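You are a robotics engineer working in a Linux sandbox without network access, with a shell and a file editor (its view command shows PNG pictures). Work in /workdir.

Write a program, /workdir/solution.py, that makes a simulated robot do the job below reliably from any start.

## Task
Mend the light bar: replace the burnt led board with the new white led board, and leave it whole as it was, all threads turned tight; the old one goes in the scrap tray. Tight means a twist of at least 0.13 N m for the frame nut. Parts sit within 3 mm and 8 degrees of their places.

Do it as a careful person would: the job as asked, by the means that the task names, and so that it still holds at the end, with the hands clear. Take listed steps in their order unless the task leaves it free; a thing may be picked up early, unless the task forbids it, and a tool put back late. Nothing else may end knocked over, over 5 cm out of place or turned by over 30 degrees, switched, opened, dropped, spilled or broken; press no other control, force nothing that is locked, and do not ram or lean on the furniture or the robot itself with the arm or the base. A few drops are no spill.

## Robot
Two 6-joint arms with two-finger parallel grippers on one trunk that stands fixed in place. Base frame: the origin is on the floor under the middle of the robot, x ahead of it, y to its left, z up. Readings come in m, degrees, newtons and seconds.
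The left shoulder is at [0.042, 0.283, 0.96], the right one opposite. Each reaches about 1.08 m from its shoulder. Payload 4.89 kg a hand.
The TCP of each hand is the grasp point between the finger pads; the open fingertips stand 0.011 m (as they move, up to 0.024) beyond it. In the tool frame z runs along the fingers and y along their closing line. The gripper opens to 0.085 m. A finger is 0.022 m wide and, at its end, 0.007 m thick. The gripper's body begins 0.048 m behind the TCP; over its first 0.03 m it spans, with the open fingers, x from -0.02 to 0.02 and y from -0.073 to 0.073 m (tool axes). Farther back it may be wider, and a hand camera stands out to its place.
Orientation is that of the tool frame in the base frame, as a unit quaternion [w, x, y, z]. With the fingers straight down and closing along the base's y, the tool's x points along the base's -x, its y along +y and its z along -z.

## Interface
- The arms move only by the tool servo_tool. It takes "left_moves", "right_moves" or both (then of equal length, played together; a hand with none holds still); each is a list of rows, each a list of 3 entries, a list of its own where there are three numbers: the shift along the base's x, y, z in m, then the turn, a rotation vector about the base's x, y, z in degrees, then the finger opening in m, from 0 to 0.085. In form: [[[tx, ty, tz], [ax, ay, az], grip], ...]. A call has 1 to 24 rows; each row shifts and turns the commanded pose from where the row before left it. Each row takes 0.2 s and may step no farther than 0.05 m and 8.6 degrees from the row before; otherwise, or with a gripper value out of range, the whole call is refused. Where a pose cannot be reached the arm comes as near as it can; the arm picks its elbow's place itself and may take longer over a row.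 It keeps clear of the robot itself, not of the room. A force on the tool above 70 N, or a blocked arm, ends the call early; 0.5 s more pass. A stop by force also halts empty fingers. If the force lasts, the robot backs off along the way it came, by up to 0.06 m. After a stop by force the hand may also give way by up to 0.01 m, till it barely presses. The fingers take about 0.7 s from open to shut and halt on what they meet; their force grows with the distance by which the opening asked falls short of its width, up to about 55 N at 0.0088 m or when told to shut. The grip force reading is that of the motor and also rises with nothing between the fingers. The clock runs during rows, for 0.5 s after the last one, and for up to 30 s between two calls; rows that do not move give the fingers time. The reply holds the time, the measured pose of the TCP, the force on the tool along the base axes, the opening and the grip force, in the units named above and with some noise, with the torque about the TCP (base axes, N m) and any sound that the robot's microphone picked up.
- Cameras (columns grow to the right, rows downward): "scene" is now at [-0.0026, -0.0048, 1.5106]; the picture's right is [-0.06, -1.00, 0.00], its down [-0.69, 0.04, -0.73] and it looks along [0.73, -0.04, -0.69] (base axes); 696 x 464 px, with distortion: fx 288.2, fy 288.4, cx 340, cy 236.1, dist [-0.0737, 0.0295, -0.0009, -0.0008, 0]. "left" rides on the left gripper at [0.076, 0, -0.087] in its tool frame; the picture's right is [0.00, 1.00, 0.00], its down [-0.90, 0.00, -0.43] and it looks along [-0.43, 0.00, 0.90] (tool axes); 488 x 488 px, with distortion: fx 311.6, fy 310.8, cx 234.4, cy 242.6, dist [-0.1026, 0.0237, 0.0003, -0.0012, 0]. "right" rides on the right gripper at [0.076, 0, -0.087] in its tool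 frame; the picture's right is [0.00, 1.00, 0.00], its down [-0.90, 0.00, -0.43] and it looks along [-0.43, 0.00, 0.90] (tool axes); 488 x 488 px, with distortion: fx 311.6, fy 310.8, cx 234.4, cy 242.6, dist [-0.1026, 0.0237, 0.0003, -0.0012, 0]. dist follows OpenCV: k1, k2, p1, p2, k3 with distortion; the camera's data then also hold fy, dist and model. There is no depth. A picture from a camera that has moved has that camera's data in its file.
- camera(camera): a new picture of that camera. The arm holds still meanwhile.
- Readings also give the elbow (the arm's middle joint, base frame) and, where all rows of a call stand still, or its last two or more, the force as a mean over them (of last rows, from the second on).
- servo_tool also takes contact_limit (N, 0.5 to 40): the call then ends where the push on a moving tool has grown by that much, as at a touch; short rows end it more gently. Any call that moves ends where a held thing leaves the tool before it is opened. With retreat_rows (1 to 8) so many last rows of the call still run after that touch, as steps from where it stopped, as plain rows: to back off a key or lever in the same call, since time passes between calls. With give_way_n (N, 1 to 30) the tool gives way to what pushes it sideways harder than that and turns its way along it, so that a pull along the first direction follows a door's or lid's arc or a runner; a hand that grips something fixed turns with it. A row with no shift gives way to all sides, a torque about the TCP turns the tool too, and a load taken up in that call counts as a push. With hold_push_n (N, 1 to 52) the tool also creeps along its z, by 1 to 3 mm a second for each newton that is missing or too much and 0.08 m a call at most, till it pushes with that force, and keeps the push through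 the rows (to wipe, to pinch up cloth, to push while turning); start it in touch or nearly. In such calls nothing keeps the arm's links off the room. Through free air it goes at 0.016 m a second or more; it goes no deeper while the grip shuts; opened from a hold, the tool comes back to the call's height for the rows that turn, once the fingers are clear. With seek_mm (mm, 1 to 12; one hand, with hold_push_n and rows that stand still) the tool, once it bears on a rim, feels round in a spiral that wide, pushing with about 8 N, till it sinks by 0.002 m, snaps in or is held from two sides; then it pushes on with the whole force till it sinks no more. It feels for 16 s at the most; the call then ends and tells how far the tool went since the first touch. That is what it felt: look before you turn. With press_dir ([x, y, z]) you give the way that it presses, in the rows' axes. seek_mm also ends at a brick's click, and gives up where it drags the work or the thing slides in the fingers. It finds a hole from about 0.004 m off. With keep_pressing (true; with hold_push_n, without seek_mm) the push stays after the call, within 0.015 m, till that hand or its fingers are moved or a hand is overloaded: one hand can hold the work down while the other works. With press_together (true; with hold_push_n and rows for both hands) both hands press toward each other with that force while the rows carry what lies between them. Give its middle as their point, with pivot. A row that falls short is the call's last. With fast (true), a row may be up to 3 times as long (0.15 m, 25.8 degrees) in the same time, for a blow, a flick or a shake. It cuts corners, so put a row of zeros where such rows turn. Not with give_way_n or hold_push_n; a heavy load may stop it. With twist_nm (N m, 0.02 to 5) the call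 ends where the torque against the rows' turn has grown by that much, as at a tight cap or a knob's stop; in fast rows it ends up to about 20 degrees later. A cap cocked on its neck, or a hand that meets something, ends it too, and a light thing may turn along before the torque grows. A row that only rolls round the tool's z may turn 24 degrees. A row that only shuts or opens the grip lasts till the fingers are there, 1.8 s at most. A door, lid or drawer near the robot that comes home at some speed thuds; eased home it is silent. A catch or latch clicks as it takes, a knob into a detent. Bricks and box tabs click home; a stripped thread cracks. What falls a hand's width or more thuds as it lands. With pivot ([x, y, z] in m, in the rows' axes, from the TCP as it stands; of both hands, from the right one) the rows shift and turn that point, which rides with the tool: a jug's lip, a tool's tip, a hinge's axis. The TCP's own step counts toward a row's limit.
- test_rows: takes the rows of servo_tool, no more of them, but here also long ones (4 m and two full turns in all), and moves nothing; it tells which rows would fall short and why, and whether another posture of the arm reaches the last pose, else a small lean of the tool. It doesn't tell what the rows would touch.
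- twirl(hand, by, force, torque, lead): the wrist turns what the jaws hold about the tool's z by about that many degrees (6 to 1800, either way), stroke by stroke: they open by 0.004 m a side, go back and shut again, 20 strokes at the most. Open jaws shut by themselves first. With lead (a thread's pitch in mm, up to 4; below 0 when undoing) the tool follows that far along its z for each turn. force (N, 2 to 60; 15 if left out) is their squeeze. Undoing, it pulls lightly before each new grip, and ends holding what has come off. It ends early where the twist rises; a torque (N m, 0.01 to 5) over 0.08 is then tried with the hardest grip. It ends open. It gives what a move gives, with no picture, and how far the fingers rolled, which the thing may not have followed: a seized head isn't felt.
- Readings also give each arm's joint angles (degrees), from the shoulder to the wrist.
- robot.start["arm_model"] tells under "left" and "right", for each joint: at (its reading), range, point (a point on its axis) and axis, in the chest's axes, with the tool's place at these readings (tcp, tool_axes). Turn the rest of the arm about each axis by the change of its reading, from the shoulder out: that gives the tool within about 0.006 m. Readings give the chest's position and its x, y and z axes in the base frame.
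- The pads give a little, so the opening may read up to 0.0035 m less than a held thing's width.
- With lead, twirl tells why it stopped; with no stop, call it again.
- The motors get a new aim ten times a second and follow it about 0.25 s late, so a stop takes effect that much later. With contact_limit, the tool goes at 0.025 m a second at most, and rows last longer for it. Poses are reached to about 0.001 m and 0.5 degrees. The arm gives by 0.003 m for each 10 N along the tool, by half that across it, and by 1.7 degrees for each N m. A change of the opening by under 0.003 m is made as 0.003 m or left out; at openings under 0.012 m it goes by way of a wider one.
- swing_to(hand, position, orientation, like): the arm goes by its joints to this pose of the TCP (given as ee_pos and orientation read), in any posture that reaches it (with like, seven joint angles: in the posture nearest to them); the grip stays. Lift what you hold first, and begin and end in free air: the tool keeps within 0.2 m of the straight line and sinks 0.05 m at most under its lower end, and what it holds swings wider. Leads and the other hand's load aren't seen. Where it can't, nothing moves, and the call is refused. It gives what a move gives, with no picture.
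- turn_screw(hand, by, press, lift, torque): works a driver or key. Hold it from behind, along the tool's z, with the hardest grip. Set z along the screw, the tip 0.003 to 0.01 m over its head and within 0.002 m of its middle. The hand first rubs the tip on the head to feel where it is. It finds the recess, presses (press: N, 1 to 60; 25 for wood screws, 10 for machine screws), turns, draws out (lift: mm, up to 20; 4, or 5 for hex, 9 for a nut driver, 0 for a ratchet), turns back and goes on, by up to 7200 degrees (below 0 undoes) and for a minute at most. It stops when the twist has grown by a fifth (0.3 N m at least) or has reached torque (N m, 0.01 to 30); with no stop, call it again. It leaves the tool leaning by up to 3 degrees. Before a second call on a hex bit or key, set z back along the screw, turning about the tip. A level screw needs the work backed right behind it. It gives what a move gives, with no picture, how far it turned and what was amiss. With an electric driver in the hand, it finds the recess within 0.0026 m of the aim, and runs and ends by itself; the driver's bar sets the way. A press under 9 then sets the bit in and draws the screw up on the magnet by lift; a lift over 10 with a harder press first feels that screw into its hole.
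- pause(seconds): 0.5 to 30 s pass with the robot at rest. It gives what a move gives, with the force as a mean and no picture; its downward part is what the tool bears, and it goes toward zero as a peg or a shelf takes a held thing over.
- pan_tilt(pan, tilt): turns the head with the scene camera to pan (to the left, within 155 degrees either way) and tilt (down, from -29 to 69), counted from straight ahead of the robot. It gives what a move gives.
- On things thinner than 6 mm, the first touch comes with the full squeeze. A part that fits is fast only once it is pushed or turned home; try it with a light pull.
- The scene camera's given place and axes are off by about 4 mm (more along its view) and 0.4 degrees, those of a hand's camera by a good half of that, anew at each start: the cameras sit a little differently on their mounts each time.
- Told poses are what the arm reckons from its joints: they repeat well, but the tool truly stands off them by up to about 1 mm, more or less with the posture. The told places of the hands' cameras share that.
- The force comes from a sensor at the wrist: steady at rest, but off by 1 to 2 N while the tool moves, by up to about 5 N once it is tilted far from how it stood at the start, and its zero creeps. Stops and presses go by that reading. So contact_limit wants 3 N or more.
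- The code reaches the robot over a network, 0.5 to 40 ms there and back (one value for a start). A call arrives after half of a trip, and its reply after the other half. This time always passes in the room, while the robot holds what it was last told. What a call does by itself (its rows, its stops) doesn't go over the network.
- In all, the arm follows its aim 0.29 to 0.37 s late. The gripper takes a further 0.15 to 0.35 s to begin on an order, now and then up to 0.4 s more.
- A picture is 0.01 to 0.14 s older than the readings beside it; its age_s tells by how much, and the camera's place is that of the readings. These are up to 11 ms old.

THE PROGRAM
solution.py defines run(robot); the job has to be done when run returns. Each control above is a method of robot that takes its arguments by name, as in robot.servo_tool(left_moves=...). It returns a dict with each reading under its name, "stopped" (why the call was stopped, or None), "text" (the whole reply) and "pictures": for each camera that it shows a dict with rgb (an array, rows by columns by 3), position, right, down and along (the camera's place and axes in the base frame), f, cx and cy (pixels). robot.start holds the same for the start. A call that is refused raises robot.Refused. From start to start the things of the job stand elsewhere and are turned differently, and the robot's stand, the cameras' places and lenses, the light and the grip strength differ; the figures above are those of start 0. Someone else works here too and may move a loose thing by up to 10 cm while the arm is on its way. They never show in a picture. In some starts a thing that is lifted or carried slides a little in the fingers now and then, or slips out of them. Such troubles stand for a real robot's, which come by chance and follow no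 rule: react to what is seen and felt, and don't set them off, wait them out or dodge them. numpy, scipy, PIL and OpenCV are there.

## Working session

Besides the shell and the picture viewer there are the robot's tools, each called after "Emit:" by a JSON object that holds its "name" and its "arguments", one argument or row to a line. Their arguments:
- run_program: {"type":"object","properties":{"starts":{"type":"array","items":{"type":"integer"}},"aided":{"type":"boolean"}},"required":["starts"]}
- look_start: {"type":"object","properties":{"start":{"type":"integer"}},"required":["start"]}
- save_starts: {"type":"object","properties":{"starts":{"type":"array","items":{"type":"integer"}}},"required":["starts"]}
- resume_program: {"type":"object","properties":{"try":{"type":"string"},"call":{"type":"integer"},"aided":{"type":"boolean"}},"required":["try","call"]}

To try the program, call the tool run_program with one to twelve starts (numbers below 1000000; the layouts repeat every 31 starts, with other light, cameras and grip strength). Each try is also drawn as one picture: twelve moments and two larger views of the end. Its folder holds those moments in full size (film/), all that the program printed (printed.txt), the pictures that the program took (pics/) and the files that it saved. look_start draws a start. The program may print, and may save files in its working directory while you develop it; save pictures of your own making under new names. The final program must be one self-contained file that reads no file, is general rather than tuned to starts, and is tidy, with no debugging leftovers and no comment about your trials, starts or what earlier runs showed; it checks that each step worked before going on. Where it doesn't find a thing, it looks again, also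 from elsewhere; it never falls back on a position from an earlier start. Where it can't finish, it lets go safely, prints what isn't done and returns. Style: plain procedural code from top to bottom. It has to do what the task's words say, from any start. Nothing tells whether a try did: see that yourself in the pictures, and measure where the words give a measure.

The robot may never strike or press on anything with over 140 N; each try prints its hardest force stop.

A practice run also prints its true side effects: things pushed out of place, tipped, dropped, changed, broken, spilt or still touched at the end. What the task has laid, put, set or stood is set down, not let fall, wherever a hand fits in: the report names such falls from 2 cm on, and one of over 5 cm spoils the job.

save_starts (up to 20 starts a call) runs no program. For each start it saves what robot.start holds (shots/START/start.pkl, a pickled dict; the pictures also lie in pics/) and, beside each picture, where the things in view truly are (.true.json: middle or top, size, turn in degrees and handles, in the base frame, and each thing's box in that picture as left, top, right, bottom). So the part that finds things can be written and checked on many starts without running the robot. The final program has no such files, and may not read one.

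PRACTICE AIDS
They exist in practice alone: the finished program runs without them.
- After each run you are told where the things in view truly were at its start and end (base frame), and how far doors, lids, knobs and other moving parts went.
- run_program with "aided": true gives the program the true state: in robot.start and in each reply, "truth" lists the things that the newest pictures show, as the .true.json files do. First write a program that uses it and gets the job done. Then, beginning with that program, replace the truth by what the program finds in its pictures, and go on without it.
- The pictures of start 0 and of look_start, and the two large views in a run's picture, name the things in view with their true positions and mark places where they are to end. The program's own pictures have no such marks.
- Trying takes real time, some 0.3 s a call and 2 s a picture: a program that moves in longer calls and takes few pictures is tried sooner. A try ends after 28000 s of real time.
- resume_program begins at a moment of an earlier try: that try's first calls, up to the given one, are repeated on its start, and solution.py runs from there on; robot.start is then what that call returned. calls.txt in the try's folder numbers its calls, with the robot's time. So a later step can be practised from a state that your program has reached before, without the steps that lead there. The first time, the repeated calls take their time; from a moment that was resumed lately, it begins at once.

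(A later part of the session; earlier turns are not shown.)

```bash
cd /workdir && ls && cat lib2.py && ls runs/016_start0 && nproc && free -g
```

```text
a.png
b.png
lib2.py
lib_explore.py
m0.png
m12.png
m24.png
mont.py
pics
runs
shots
solution.py
start0
tab.py
import numpy as np
from scipy.spatial.transform import Rotation as Rot
S={}
DOWN=Rot.from_quat([0,1,0,0])
def ori(yaw=0,pitch=0,roll=0):
    return Rot.from_euler('z',yaw,degrees=True)*Rot.from_euler('y',pitch,degrees=True)*Rot.from_euler('x',roll,degrees=True)*DOWN
def pose(h):
    r=S['r']; q=r[h+'_orientation']
    return np.array(r[h+'_ee_pos']), Rot.from_quat([q[1],q[2],q[3],q[0]])
def init(robot):
    S['robot']=robot; S['r']=robot.start
    for h in ('left','right'):
        S[h]=pose(h); S['g'+h]=S['r'][h+'_opening'] if S['r'][h+'_finger_force']<5 else S['r'][h+'_opening']-0.005
        S['g'+h]=min(S['g'+h],0.085)
def follow(h,poses,g=None,**kw):
    if g is not None: S['g'+h]=g
    while poses:
        rows=[]; p0,R0=S[h]
        for p,R in poses[:24]:
            d=np.round(np.array(p)-p0,4); a=np.round((R*R0.inv()).as_rotvec(degrees=True),1)
            rows.append([d.tolist(),a.tolist(),float(S['g'+h])]); p0,R0=p0+d,Rot.from_rotvec(a,degrees=True)*R0
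        r=S['r']=S['robot'].servo_tool(**{h+'_moves':rows},**kw)
        poses=poses[24:]
        if r['stopped']:
            S[h]=pose(h); break
        S[h]=(p0,R0)
    return r
def go(h,p,R=None,g=None,step=0.04,**kw):
    p0,R0=S[h]
    if R is None: R=R0
    d=np.array(p)-p0; rv=(R*R0.inv()).as_rotvec(degrees=True)
    L=np.linalg.norm(d)
    n=int(max(1,np.ceil(L/step),np.ceil(np.linalg.norm(rv)/8)))
    fr=list(np.arange(1,n+1)/n)
    if L/n>0.005: fr=[f*(1-0.003/L) for f in fr]+[1]
    return follow(h,[(p0+d*f,Rot.from_rotvec(rv*f,degrees=True)*R0) for f in fr],g,**kw)
def grip(h,g,n=1): return follow(h,[S[h]]*n,g)
def snap(c): return S['robot'].camera(camera=c)
def brief(h,tag=''):
    r=S['r']; p,R=pose(h)
    print(tag,'t',r.get('time_s'),'p',r[h+'_ee_pos'],'err',np.round((p-S[h][0])*1000,1),np.round((R*S[h][1].inv()).as_rotvec(degrees=True),1),'F',r[h+'_wrist_force'],'T',r[h+'_wrist_torque'],'op',r[h+'_opening'],'gf',r[h+'_finger_force'],'el',r[h+'_joint angles'][3],(r['stopped'] or '')[:60])
def tr(r,names=('frame nut','clamp frame','opal diffuser','led board','housing'),near=None):
    for t in r.get('truth') or []:
        if any(n in t['name'] for n in names) and (near is None or np.linalg.norm(np.array(t['centre'][:2])-near[:2])<0.03): print('    ',t['name'],t.get('centre'),t.get('yaw'),t.get('tilt'),t.get('foot_top_z'))
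def at(H,psi,th):
    R=ori(psi,-th); return np.array(H)-R.apply([0,0,0.0244-0.004]),R
calls.txt
data.pkl
film
film.png
pics
printed.txt
solution.py
2
               total        used        free      shared  buff/cache   available
Mem:               3           0           3           0           0           3
Swap:              0           0           0
```

```bash
cd /workdir && cat tab.py mont.py && sed -n '/^def run/,$p' solution.py && python3 -c "
import cv2, numpy, scipy; print(cv2.__version__, numpy.__version__, scipy.__version__)"
```

```text
import json,pickle,numpy as np
for s in range(31):
    T={}
    for c in ['scene','left','right']:
        for t in json.load(open(f'shots/{s}/pics/000_{c}.true.json'))['things']:
            T[t['name']]=t
    f=np.array(T['clamp frame']['centre'])
    w=T['white led board']; tr=T.get('scrap tray')
    print(s,'frame',f[:2],'white',np.round(np.array(w['centre'])-[f[0],f[1],0],3),w['yaw'],'tilt',w['tilt'],w['foot_top_z'],'tray',tr and (np.round(np.array(tr['centre'])-[f[0],f[1],0],3),tr['yaw'],tr['tilt']), [k for k in T if 'size' not in T[k]])
import sys
from PIL import Image,ImageDraw
out=sys.argv[1]; cols=int(sys.argv[2]); sc=float(sys.argv[3]); fs=sys.argv[4:]
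ims=[Image.open(f).convert('RGB') for f in fs]
w=int(max(i.width for i in ims)*sc); h=int(max(i.height for i in ims)*sc)
rows=(len(ims)+cols-1)//cols
M=Image.new('RGB',(w*cols,h*rows))
for k,(i,f) in enumerate(zip(ims,fs)):
    i=i.resize((int(i.width*sc),int(i.height*sc)),Image.LANCZOS)
    ImageDraw.Draw(i).text((3,3),'/'.join(f.split('/')[-3::2]),fill=(0,255,0))
    M.paste(i,((k%cols)*w,(k//cols)*h))
M.save(out)
def run(robot):
    init(robot)
    T={t['name']:t for t in robot.start['truth']}
    c=np.array(T['clamp frame']['centre']); w=np.array(T['white led board']['centre'])
    D=[]
    def shot(h,tag):
        r=snap(h); D.append(dict(tag=tag,cam=h,pic=r['pictures'][h],truth=r['truth'],read={k:v for k,v in S['r'].items() if k not in('pictures','truth')}))
    go('left',[0.5,0.45,1.05]); go('right',[0.5,-0.45,1.05]); shot('scene','scene')
    h='left'
    go(h,[c[0]-0.08,c[1]+0.05,0.97],ori(0)); shot(h,'survey')
    go(h,[c[0]-0.11,c[1]+0.25,0.82],ori(0,8)); shot(h,'fingers')
    go(h,[c[0]-0.11,c[1]+0.25,0.82],ori(0,8),g=0.03); grip(h,0.03); shot(h,'fingers30')
    for yaw,pitch in ((0,0),(-45,0),(-90,0),(45,0),(90,0),(0,-25)):
        go(h,[c[0]-(0.01 if pitch==0 else 0.04),c[1]+0.03,0.87],ori(yaw,pitch),g=0.07); shot(h,'bar')
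    go(h,[c[0]-0.07,c[1]+0.2,0.87],ori(0),g=0.03)
    go(h,[c[0]-0.07,c[1]+0.2,0.80],ori(0),g=0.02)
    go(h,[c[0]-0.07,c[1]+0.2,0.77],ori(0),step=0.002,contact_limit=3); brief(h,'touch'); shot(h,'touch')
    go(h,[c[0]-0.07,c[1]+0.2,0.87],ori(0),g=0.03)
    for yaw in (0,90,-90):
        go(h,[c[0],c[1]+0.086,0.85],ori(yaw),g=0.03); shot(h,'nut')
    go(h,[c[0],c[1]+0.086,0.9],ori(0)); go('left',[0.5,0.45,1.05],ori(0))
    h='right'
    go(h,[c[0]-0.09,c[1]-0.24,0.99],ori(0)); shot(h,'survey')
    go(h,[c[0]-0.11,c[1]-0.25,0.86],ori(0,8)); shot(h,'fingers')
    for yaw,pitch in ((0,0),(-60,0),(60,0),(0,-25)):
        go(h,[w[0]-(0.01 if pitch==0 else 0.04),w[1],0.85],ori(yaw,pitch),g=0.03); shot(h,'board')
    go(h,[c[0]-0.03,c[1]-0.25,0.87],ori(0,-10)); shot(h,'tray')
    pickle.dump(dict(D=D,start=robot.start),open('data.pkl','wb'))
4.12.0 2.3.5 1.16.1
```

```bash
cd /workdir && python3 -c "
import pickle
d=pickle.load(open('runs/016_start0/data.pkl','rb'))
for i,x in enumerate(d['D']): print(i,x['tag'],x['cam'],[t['name'] for t in x['truth']])
print(d['D'][4]['truth'])
print({k:v for k,v in d['D'][4]['pic'].items() if k!='rgb'})
print(d['D'][4]['read'])
" ; ls runs/016_start0/pics | head -50; python3 mont.py a.png 5 0.7 runs/016_start0/pics/*.png; python3 tab.py
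```

```text
0 scene scene ['white led board', 'opal diffuser', 'clamp frame', 'frame nut', 'frame nut', 'lightbar scrap']
1 survey left ['white led board', 'opal diffuser', 'clamp frame', 'frame nut', 'frame nut', 'lightbar scrap', 'light bar housing', 'light bar board', 'light bar leaflet', 'scrap tray', 'sticky notes']
2 fingers left ['white led board', 'opal diffuser', 'clamp frame', 'frame nut', 'frame nut', 'lightbar scrap', 'light bar board', 'sticky notes', 'light bar housing', 'mug', 'rechargeable battery', 'rechargeable battery', 'light bar leaflet', 'battery charger']
3 fingers30 left ['white led board', 'opal diffuser', 'clamp frame', 'frame nut', 'frame nut', 'lightbar scrap', 'light bar board', 'sticky notes', 'light bar housing', 'mug', 'rechargeable battery', 'rechargeable battery', 'light bar leaflet', 'battery charger']
4 bar left ['white led board', 'opal diffuser', 'clamp frame', 'frame nut', 'frame nut', 'lightbar scrap', 'light bar housing', 'light bar board', 'light bar leaflet', 'scrap tray', 'sticky notes', 'keyboard', 'computer mouse', 'mug']
5 bar left ['white led board', 'opal diffuser', 'clamp frame', 'frame nut', 'frame nut', 'lightbar scrap', 'light bar housing', 'light bar board', 'light bar leaflet', 'scrap tray', 'sticky notes', 'keyboard', 'computer mouse', 'mug']
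6 bar left ['white led board', 'opal diffuser', 'clamp frame', 'frame nut', 'frame nut', 'lightbar scrap', 'light bar housing', 'light bar board', 'light bar leaflet', 'scrap tray', 'sticky notes', 'keyboard', 'computer mouse', 'mug']
7 bar left ['white led board', 'opal diffuser', 'clamp frame', 'frame nut', 'frame nut', 'lightbar scrap', 'light bar housing', 'light bar board', 'light bar leaflet', 'scrap tray', 'sticky notes', 'keyboard', 'computer mouse', 'mug']
8 bar left ['white led board', 'opal diffuser', 'clamp frame', 'frame nut', 'frame nut', 'lightbar scrap', 'light bar housing', 'light bar board', 'light bar leaflet', 'scrap tray', 'sticky notes', 'keyboard', 'computer mouse', 'mug']
9 bar left ['white led board', 'opal diffuser', 'clamp frame', 'frame nut', 'frame nut', 'lightbar scrap', 'light bar housing', 'light bar board', 'light bar leaflet', 'scrap tray', 'sticky notes', 'keyboard', 'computer mouse', 'mug']
10 touch left ['white led board', 'opal diffuser', 'clamp frame', 'frame nut', 'frame nut', 'lightbar scrap', 'light bar board', 'light bar housing', 'sticky notes', 'light bar leaflet', 'mug', 'rechargeable battery', 'rechargeable battery', 'near video light']
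11 nut left ['white led board', 'opal diffuser', 'clamp frame', 'frame nut', 'frame nut', 'lightbar scrap', 'light bar housing', 'light bar board', 'light bar leaflet', 'sticky notes', 'scrap tray', 'keyboard', 'mug', 'near video light', 'rechargeable battery', 'computer mouse']
12 nut left ['white led board', 'opal diffuser', 'clamp frame', 'frame nut', 'frame nut', 'lightbar scrap', 'light bar housing', 'light bar board', 'light bar leaflet', 'sticky notes', 'scrap tray', 'keyboard', 'mug', 'near video light', 'rechargeable battery', 'computer mouse']
13 nut left ['white led board', 'opal diffuser', 'clamp frame', 'frame nut', 'frame nut', 'lightbar scrap', 'light bar housing', 'light bar board', 'light bar leaflet', 'sticky notes', 'scrap tray', 'keyboard', 'mug', 'near video light', 'rechargeable battery', 'computer mouse']
14 survey right ['white led board', 'opal diffuser', 'clamp frame', 'frame nut', 'frame nut', 'lightbar scrap', 'scrap tray', 'light bar board', 'light bar housing', 'stylus', 'light bar leaflet', 'computer mouse', 'lid']
15 fingers right ['white led board', 'opal diffuser', 'clamp frame', 'frame nut', 'frame nut', 'lightbar scrap', 'scrap tray', 'light bar board', 'light bar housing', 'stylus', 'computer mouse', 'light bar leaflet']
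16 board right ['white led board', 'opal diffuser', 'clamp frame', 'frame nut', 'frame nut', 'lightbar scrap', 'scrap tray', 'light bar board', 'light bar housing', 'stylus', 'computer mouse', 'light bar leaflet']
17 board right ['white led board', 'opal diffuser', 'clamp frame', 'frame nut', 'frame nut', 'lightbar scrap', 'scrap tray', 'light bar board', 'light bar housing', 'stylus', 'computer mouse', 'light bar leaflet']
18 board right ['white led board', 'opal diffuser', 'clamp frame', 'frame nut', 'frame nut', 'lightbar scrap', 'scrap tray', 'light bar board', 'light bar housing', 'stylus', 'computer mouse', 'light bar leaflet']
19 board right ['white led board', 'opal diffuser', 'clamp frame', 'frame nut', 'frame nut', 'lightbar scrap', 'scrap tray', 'light bar board', 'light bar housing', 'stylus', 'computer mouse', 'light bar leaflet']
20 tray right ['white led board', 'opal diffuser', 'clamp frame', 'frame nut', 'frame nut', 'lightbar scrap', 'scrap tray', 'stylus', 'light bar housing', 'light bar board', 'computer mouse', 'light bar leaflet', 'water bottle', 'lid']
[{'name': 'white led board', 'centre': [0.717, -0.17, 0.775], 'size': [0.134, 0.04, 0.013], 'yaw': -90.0, 'tilt': 0, 'foot_top_z': [0.768, 0.781]}, {'name': 'opal diffuser', 'centre': [0.82, 0.09, 0.791], 'size': [0.192, 0.05, 0.022], 'yaw': -90.0, 'tilt': 0, 'foot_top_z': [0.78, 0.802]}, {'name': 'clamp frame', 'centre': [0.82, 0.09, 0.788], 'size': [0.2, 0.056, 0.01], 'yaw': -90.0, 'tilt': 0, 'foot_top_z': [0.783, 0.793]}, {'name': 'frame nut', 'centre': [0.82, 0.176, 0.803], 'size': [0.021, 0.02, 0.021], 'yaw': -90.0, 'tilt': 0, 'foot_top_z': [0.793, 0.814]}, {'name': 'frame nut', 'centre': [0.82, 0.004, 0.803], 'size': [0.021, 0.02, 0.021], 'yaw': -90.0, 'tilt': 0, 'foot_top_z': [0.793, 0.814]},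 {'name': 'lightbar scrap', 'top': [0.822, -0.165, 0.764], 'size': [0.174, 0.079], 'yaw': -90.0}, {'name': 'light bar housing', 'centre': [0.82, 0.09, 0.779], 'size': [0.2, 0.056, 0.038], 'yaw': -90.0, 'tilt': 0, 'foot_top_z': [0.76, 0.798]}, {'name': 'light bar board', 'centre': [0.775, 0.09, 0.759], 'size': [0.74, 0.2, 0.018], 'yaw': -90.0, 'tilt': 0, 'foot_top_z': [0.75, 0.768]}, {'name': 'light bar leaflet', 'centre': [0.976, 0.09, 0.883], 'size': [0.42, 0.193, 0.265], 'yaw': -90.0, 'tilt': 0, 'foot_top_z': [0.75, 1.015]}, {'name': 'scrap tray', 'centre': [0.822, -0.165, 0.773], 'size': [0.18, 0.085, 0.026], 'yaw': -90.0, 'tilt': 0, 'foot_top_z': [0.76, 0.786]}, {'name': 'sticky notes', 'centre': [0.97, 0.36, 0.755], 'size': [0.076, 0.076, 0.01], 'yaw': -97.0, 'tilt': 0, 'foot_top_z': [0.75, 0.76]}, {'name': 'keyboard', 'centre': [1.15, 0.09, 0.763], 'size': [0.44, 0.135, 0.026], 'yaw': -88.0, 'tilt': 0, 'foot_top_z': [0.75, 0.776]}, {'name': 'computer mouse', 'centre': [1.05, -0.185, 0.769], 'size': [0.063, 0.112, 0.038], 'yaw': -84.0, 'tilt': 0, 'foot_top_z': [0.75, 0.788]}, {'name': 'mug', 'centre': [0.98, 0.5, 0.797], 'size': [0.116, 0.078, 0.095], 'yaw': -30.0, 'tilt': 0, 'foot_top_z': [0.75, 0.845], 'handles': [[1.027, 0.473, 0.805]]}]
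{'position': array([0.7338, 0.1203, 0.9569]), 'right': array([0.0027, 1.    , 0.0039]), 'down': array([ 0.9014, -0.004 ,  0.433 ]), 'along': array([ 0.433 ,  0.0023, -0.9014]), 'f': 311.6, 'cx': 234.4, 'cy': 242.6, 'fy': 310.8, 'dist': array([-0.1026,  0.0237,  0.0003, -0.0012,  0.    ]), 'model': 'radial', 'age_s': 0.021}
{'stopped': None, 'text': "time_s: 14.5\nleft_ee_pos: [0.8094, 0.1204, 0.8701]\nleft_orientation: [0.002, 0.001, 1.0, 0.003]\nleft_wrist_force: [-0.5, -0.1, -0.8]\nleft_wrist_torque: [0.0, -0.09, -0.01]\nleft_opening: 0.0704\nleft_finger_force: 0.1\nleft_joint angles: [12.3, 49.6, 0.0, 58.8, 108.5, 90.3, 12.2]\nleft_elbow: [0.3749, 0.3438, 1.2362]\nright_ee_pos: [0.4997, -0.4505, 1.0501]\nright_orientation: [0.0, 0.001, 1.0, 0.0]\nright_wrist_force: [-0.3, 0.3, -0.3]\nright_wrist_torque: [-0.04, -0.04, 0.01]\nright_opening: 0.0853\nright_finger_force: 0.0\nright_joint angles: [-21.7, -8.4, 0.0, 111.4, 103.0, 90.0, -21.6]\nright_elbow: [0.005, -0.3911, 1.3799]\nleft joints allow a turn about the tool's z of: [180.0, -160.0]\nchest position: [-0.0, 0.0001, 0.96]\nchest axes: [[1.0, -0.0001, 0.0], [0.0001, 1.0, -0.0001], [0.0, 0.0001, 1.0]]\nhead pan, tilt: [-3.3, 43.4]", 'time_s': 14.5, 'left_ee_pos': [0.8094, 0.1204, 0.8701], 'left_orientation': [0.002, 0.001, 1.0, 0.003], 'left_wrist_force': [-0.5, -0.1, -0.8], 'left_wrist_torque': [0.0, -0.09, -0.01], 'left_opening': 0.0704, 'left_finger_force': 0.1, 'left_joint angles': [12.3, 49.6, 0.0, 58.8, 108.5, 90.3, 12.2], 'left_elbow': [0.3749, 0.3438, 1.2362], 'right_ee_pos': [0.4997, -0.4505, 1.0501], 'right_orientation': [0.0, 0.001, 1.0, 0.0], 'right_wrist_force': [-0.3, 0.3, -0.3], 'right_wrist_torque': [-0.04, -0.04, 0.01], 'right_opening': 0.0853, 'right_finger_force': 0.0, 'right_joint angles': [-21.7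, -8.4, 0.0, 111.4, 103.0, 90.0, -21.6], 'right_elbow': [0.005, -0.3911, 1.3799], "left joints allow a turn about the tool's z of": [180.0, -160.0], 'chest position': [-0.0, 0.0001, 0.96], 'chest axes': [[1.0, -0.0001, 0.0], [0.0001, 1.0, -0.0001], [0.0, 0.0001, 1.0]], 'head pan, tilt': [-3.3, 43.4]}
000_left.json
000_left.png
000_right.json
000_right.png
000_scene.json
000_scene.png
003_scene.json
003_scene.png
005_left.json
005_left.png
008_left.json
008_left.png
011_left.json
011_left.png
013_left.json
013_left.png
016_left.json
016_left.png
018_left.json
018_left.png
021_left.json
021_left.png
023_left.json
023_left.png
026_left.json
026_left.png
031_left.json
031_left.png
034_left.json
034_left.png
037_left.json
037_left.png
039_left.json
039_left.png
044_right.json
044_right.png
046_right.json
046_right.png
049_right.json
049_right.png
051_right.json
051_right.png
054_right.json
054_right.png
056_right.json
056_right.png
058_right.json
058_right.png
0 frame [0.82 0.09] white [-0.103 -0.26   0.775] -90.0 tilt 0 [0.768, 0.781] tray (array([ 0.002, -0.255,  0.773]), -90.0, 0) []
1 frame [0.77 0.04] white [-0.111 -0.174  0.772] -71.0 tilt 4 [0.76, 0.783] tray (array([ 0.002, -0.255,  0.773]), -90.0, 0) []
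2 frame [0.82 0.04] white [-0.103 -0.26   0.775] -90.0 tilt 0 [0.768, 0.781] tray (array([ 0.002, -0.255,  0.773]), -90.0, 0) []
3 frame [0.92 0.19] white [-0.138 -0.151  0.767] 90.0 tilt 0 [0.76, 0.773] tray None []
4 frame [0.87 0.09] white [-0.1   -0.155  0.771] 64.0 tilt 3 [0.76, 0.782] tray (array([ 0.002, -0.255,  0.773]), -90.0, 0) []
5 frame [0.82 0.19] white [-0.105 -0.33   0.771] 87.0 tilt 7 [0.757, 0.786] tray (array([ 0.002, -0.255,  0.773]), -90.0, 0) []
6 frame [0.87 0.09] white [-0.021 -0.145  0.767] -4.0 tilt 0 [0.76, 0.773] tray (array([-0.016, -0.293,  0.773]), 85.0, 0) []
7 frame [0.87 0.14] white [-0.102 -0.237  0.775] 91.0 tilt 0 [0.768, 0.781] tray None []
8 frame [ 0.87 -0.01] white [-0.076 -0.2    0.772] 90.0 tilt 15 [0.76, 0.783] tray (array([ 0.002, -0.255,  0.773]), -90.0, 0) []
9 frame [0.82 0.09] white [-0.091 -0.302  0.775] 87.0 tilt 0 [0.768, 0.781] tray (array([ 0.002, -0.255,  0.773]), -90.0, 0) []
10 frame [0.82 0.04] white [-0.119 -0.173  0.771] 119.0 tilt 4 [0.76, 0.783] tray (array([ 0.002, -0.255,  0.773]), -90.0, 0) []
11 frame [0.87 0.09] white [-0.123 -0.358  0.768] 69.0 tilt 7 [0.753, 0.783] tray (array([ 0.002, -0.255,  0.773]), -90.0, 0) []
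12 frame [0.87 0.09] white [ 0.034 -0.153  0.803] -111.0 tilt 56 [0.754, 0.852] tray None []
13 frame [0.92 0.14] white [-0.094 -0.328  0.772] 88.0 tilt 7 [0.757, 0.786] tray (array([-0.102, -0.125,  0.773]), 84.0, 0) []
14 frame [0.82 0.09] white [-0.138 -0.209  0.769] 82.0 tilt 17 [0.754, 0.784] tray (array([ 0.002, -0.255,  0.773]), -90.0, 0) []
15 frame [0.87 0.04] white [-0.103 -0.337  0.771] -118.0 tilt 7 [0.756, 0.785] tray (array([ 0.002, -0.255,  0.773]), -90.0, 0) []
16 frame [0.82 0.09] white [-0.106 -0.204  0.773] 105.0 tilt 6 [0.76, 0.787] tray (array([ 0.002, -0.255,  0.773]), -90.0, 0) []
17 frame [0.82 0.19] white [-0.094 -0.207  0.774] 104.0 tilt 6 [0.76, 0.787] tray (array([ 0.002, -0.255,  0.773]), -90.0, 0) []
18 frame [0.82 0.14] white [-0.133 -0.151  0.767] 83.0 tilt 0 [0.76, 0.773] tray (array([ 0.002, -0.255,  0.773]), -90.0, 0) []
19 frame [0.82 0.04] white [-0.097 -0.35   0.769] -104.0 tilt 7 [0.754, 0.784] tray (array([ 0.002, -0.255,  0.773]), -90.0, 0) []
20 frame [0.82 0.04] white [-0.141 -0.226  0.767] 94.0 tilt 0 [0.76, 0.773] tray (array([-0.018, -0.273,  0.773]), -91.0, 0) []
21 frame [0.82 0.04] white [-0.128 -0.272  0.772] -107.0 tilt 17 [0.754, 0.79] tray (array([ 0.002, -0.255,  0.773]), -90.0, 0) []
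22 frame [0.77 0.19] white [-0.136 -0.3    0.769] 89.0 tilt 17 [0.757, 0.782] tray (array([ 0.002, -0.255,  0.773]), -90.0, 0) []
23 frame [0.87 0.09] white [-0.093 -0.206  0.773] 104.0 tilt 6 [0.76, 0.787] tray None []
24 frame [0.77 0.14] white [-0.132 -0.355  0.768] -89.0 tilt 7 [0.754, 0.783] tray (array([-0.009, -0.235,  0.773]), 93.0, 0) ['right spring contact', 'left spring contact']
25 frame [0.92 0.19] white [-0.124 -0.181  0.771] 77.0 tilt 14 [0.76, 0.782] tray (array([ 0.002, -0.255,  0.773]), -90.0, 0) []
26 frame [0.92 0.19] white [-0.11  -0.204  0.773] 88.0 tilt 6 [0.76, 0.787] tray None []
27 frame [0.87 0.04] white [-0.103 -0.26   0.775] -90.0 tilt 0 [0.768, 0.781] tray (array([-0.021, -0.226,  0.773]), -93.0, 0) []
28 frame [0.82 0.14] white [-0.113 -0.314  0.773] -73.0 tilt 7 [0.759, 0.788] tray (array([ 0.002, -0.255,  0.773]), -90.0, 0) []
29 frame [ 0.87 -0.01] white [-0.103 -0.26   0.775] -90.0 tilt 0 [0.768, 0.781] tray (array([ 0.002, -0.255,  0.773]), -90.0, 0) []
30 frame [ 0.87 -0.01] white [-0.103 -0.26   0.775] -90.0 tilt 0 [0.768, 0.781] tray (array([ 0.002, -0.255,  0.773]), -90.0, 0) []
```

View /workdir/a.png

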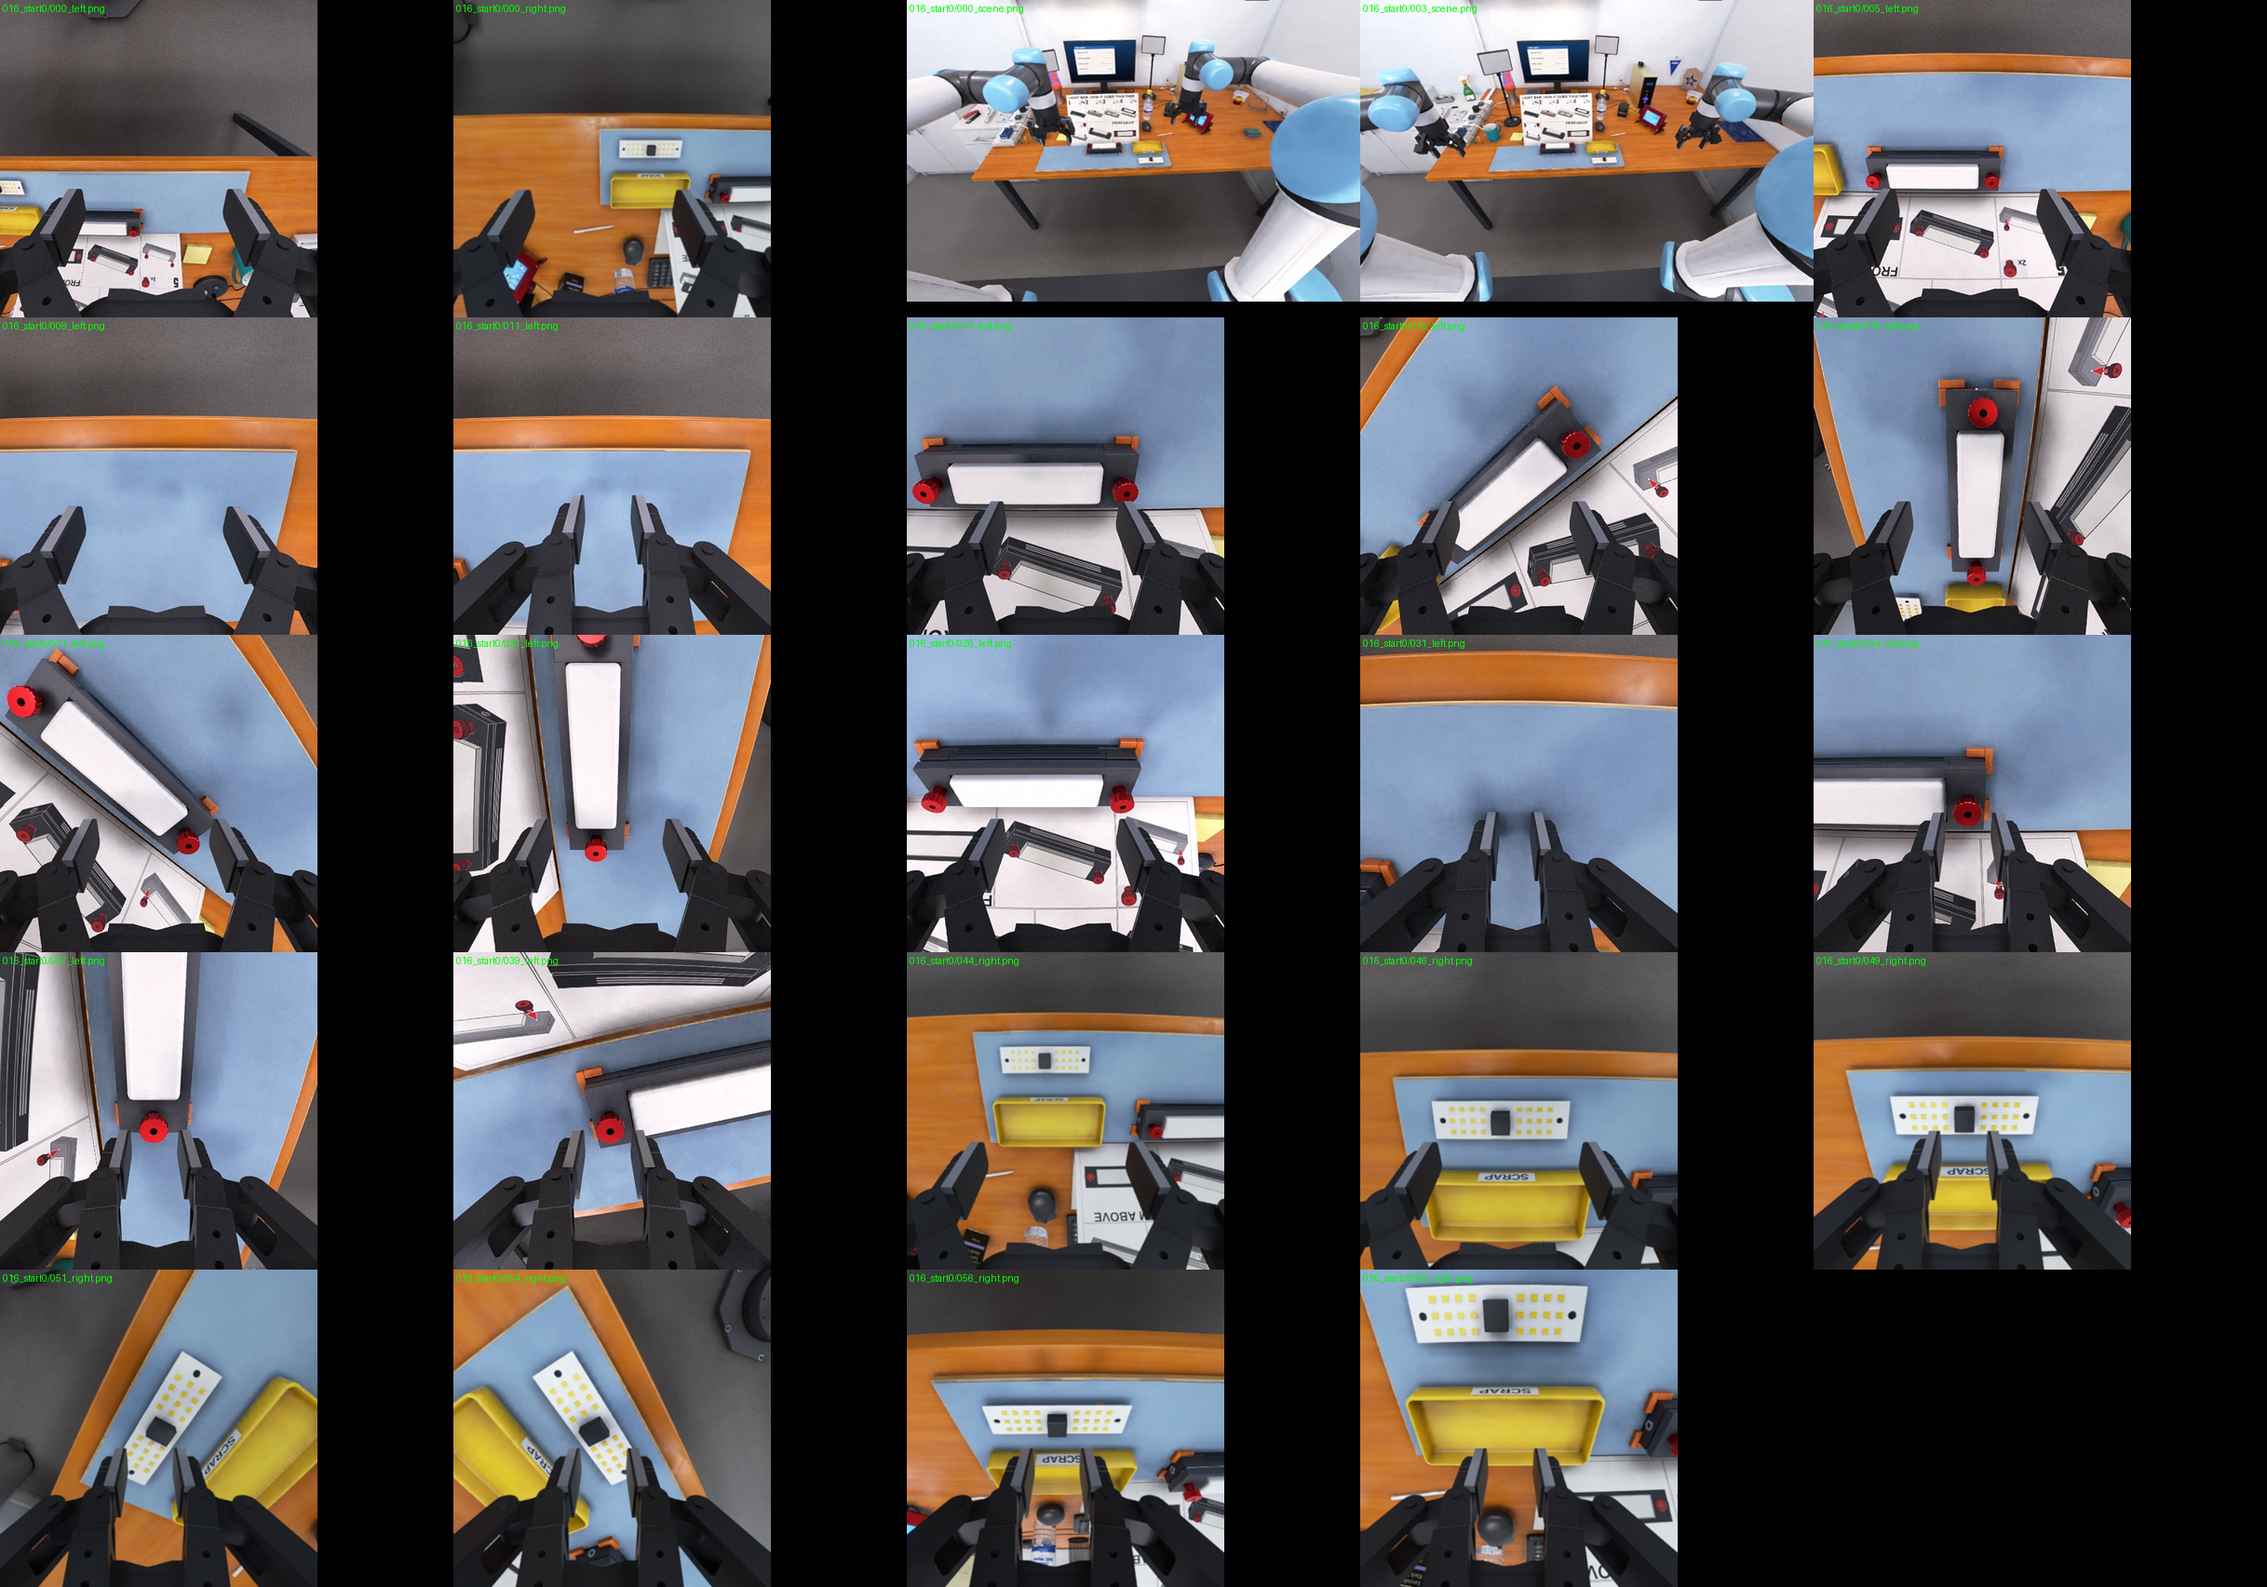

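```bash
cd /workdir && ls runs; for r in runs/00[6-9]* runs/01[01]*; do echo $r; ls $r/pics/*.png | xargs -n1 basename | tr '\n' ' '; echo; done
```

```text
002_start1
004_start0
005_start0
006_start0
007_start0
008_start0
009_start0
010_start0
011_start0
012_start12
012_start13
012_start43
013_start13
014_start13
015_start13
016_start0
016_start1
016_start14
016_start21
016_start22
016_start27
016_start28
016_start5
runs/006_start0
000_left.png 000_right.png 000_scene.png 006_left.png 012_left.png 018_left.png 024_left.png 030_left.png 039_left.png 042_left.png 
runs/007_start0
045_left.png 048_left.png 050_left.png 052_left.png 
runs/008_start0
095_left.png 112_left.png 118_left.png 120_left.png 122_left.png 128_left.png 130_left.png 132_left.png 
runs/009_start0
135_left.png 140_left.png 142_left.png 148_left.png 150_left.png 153_left.png 158_left.png 160_left.png 162_left.png 164_left.png 
runs/010_start0
172_right.png 178_right.png 181_right.png 184_right.png 189_right.png 191_right.png 197_right.png 199_right.png 201_right.png 206_right.png 209_right.png 212_right.png 225_left.png 227_left.png 230_left.png 243_left.png 245_left.png 248_left.png 252_left.png 258_left.png 
runs/011_start0
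264_left.png 266_left.png 269_left.png 272_left.png 274_left.png 
```

```bash
cd /workdir && python3 mont.py a.png 5 0.85 runs/007_start0/pics/*.png runs/008_start0/pics/*.png runs/009_start0/pics/1[3-5]*.png runs/009_start0/pics/16[04]*.png; python3 mont.py b.png 5 0.85 runs/010_start0/pics/*.png
```

```text
(no output)
```

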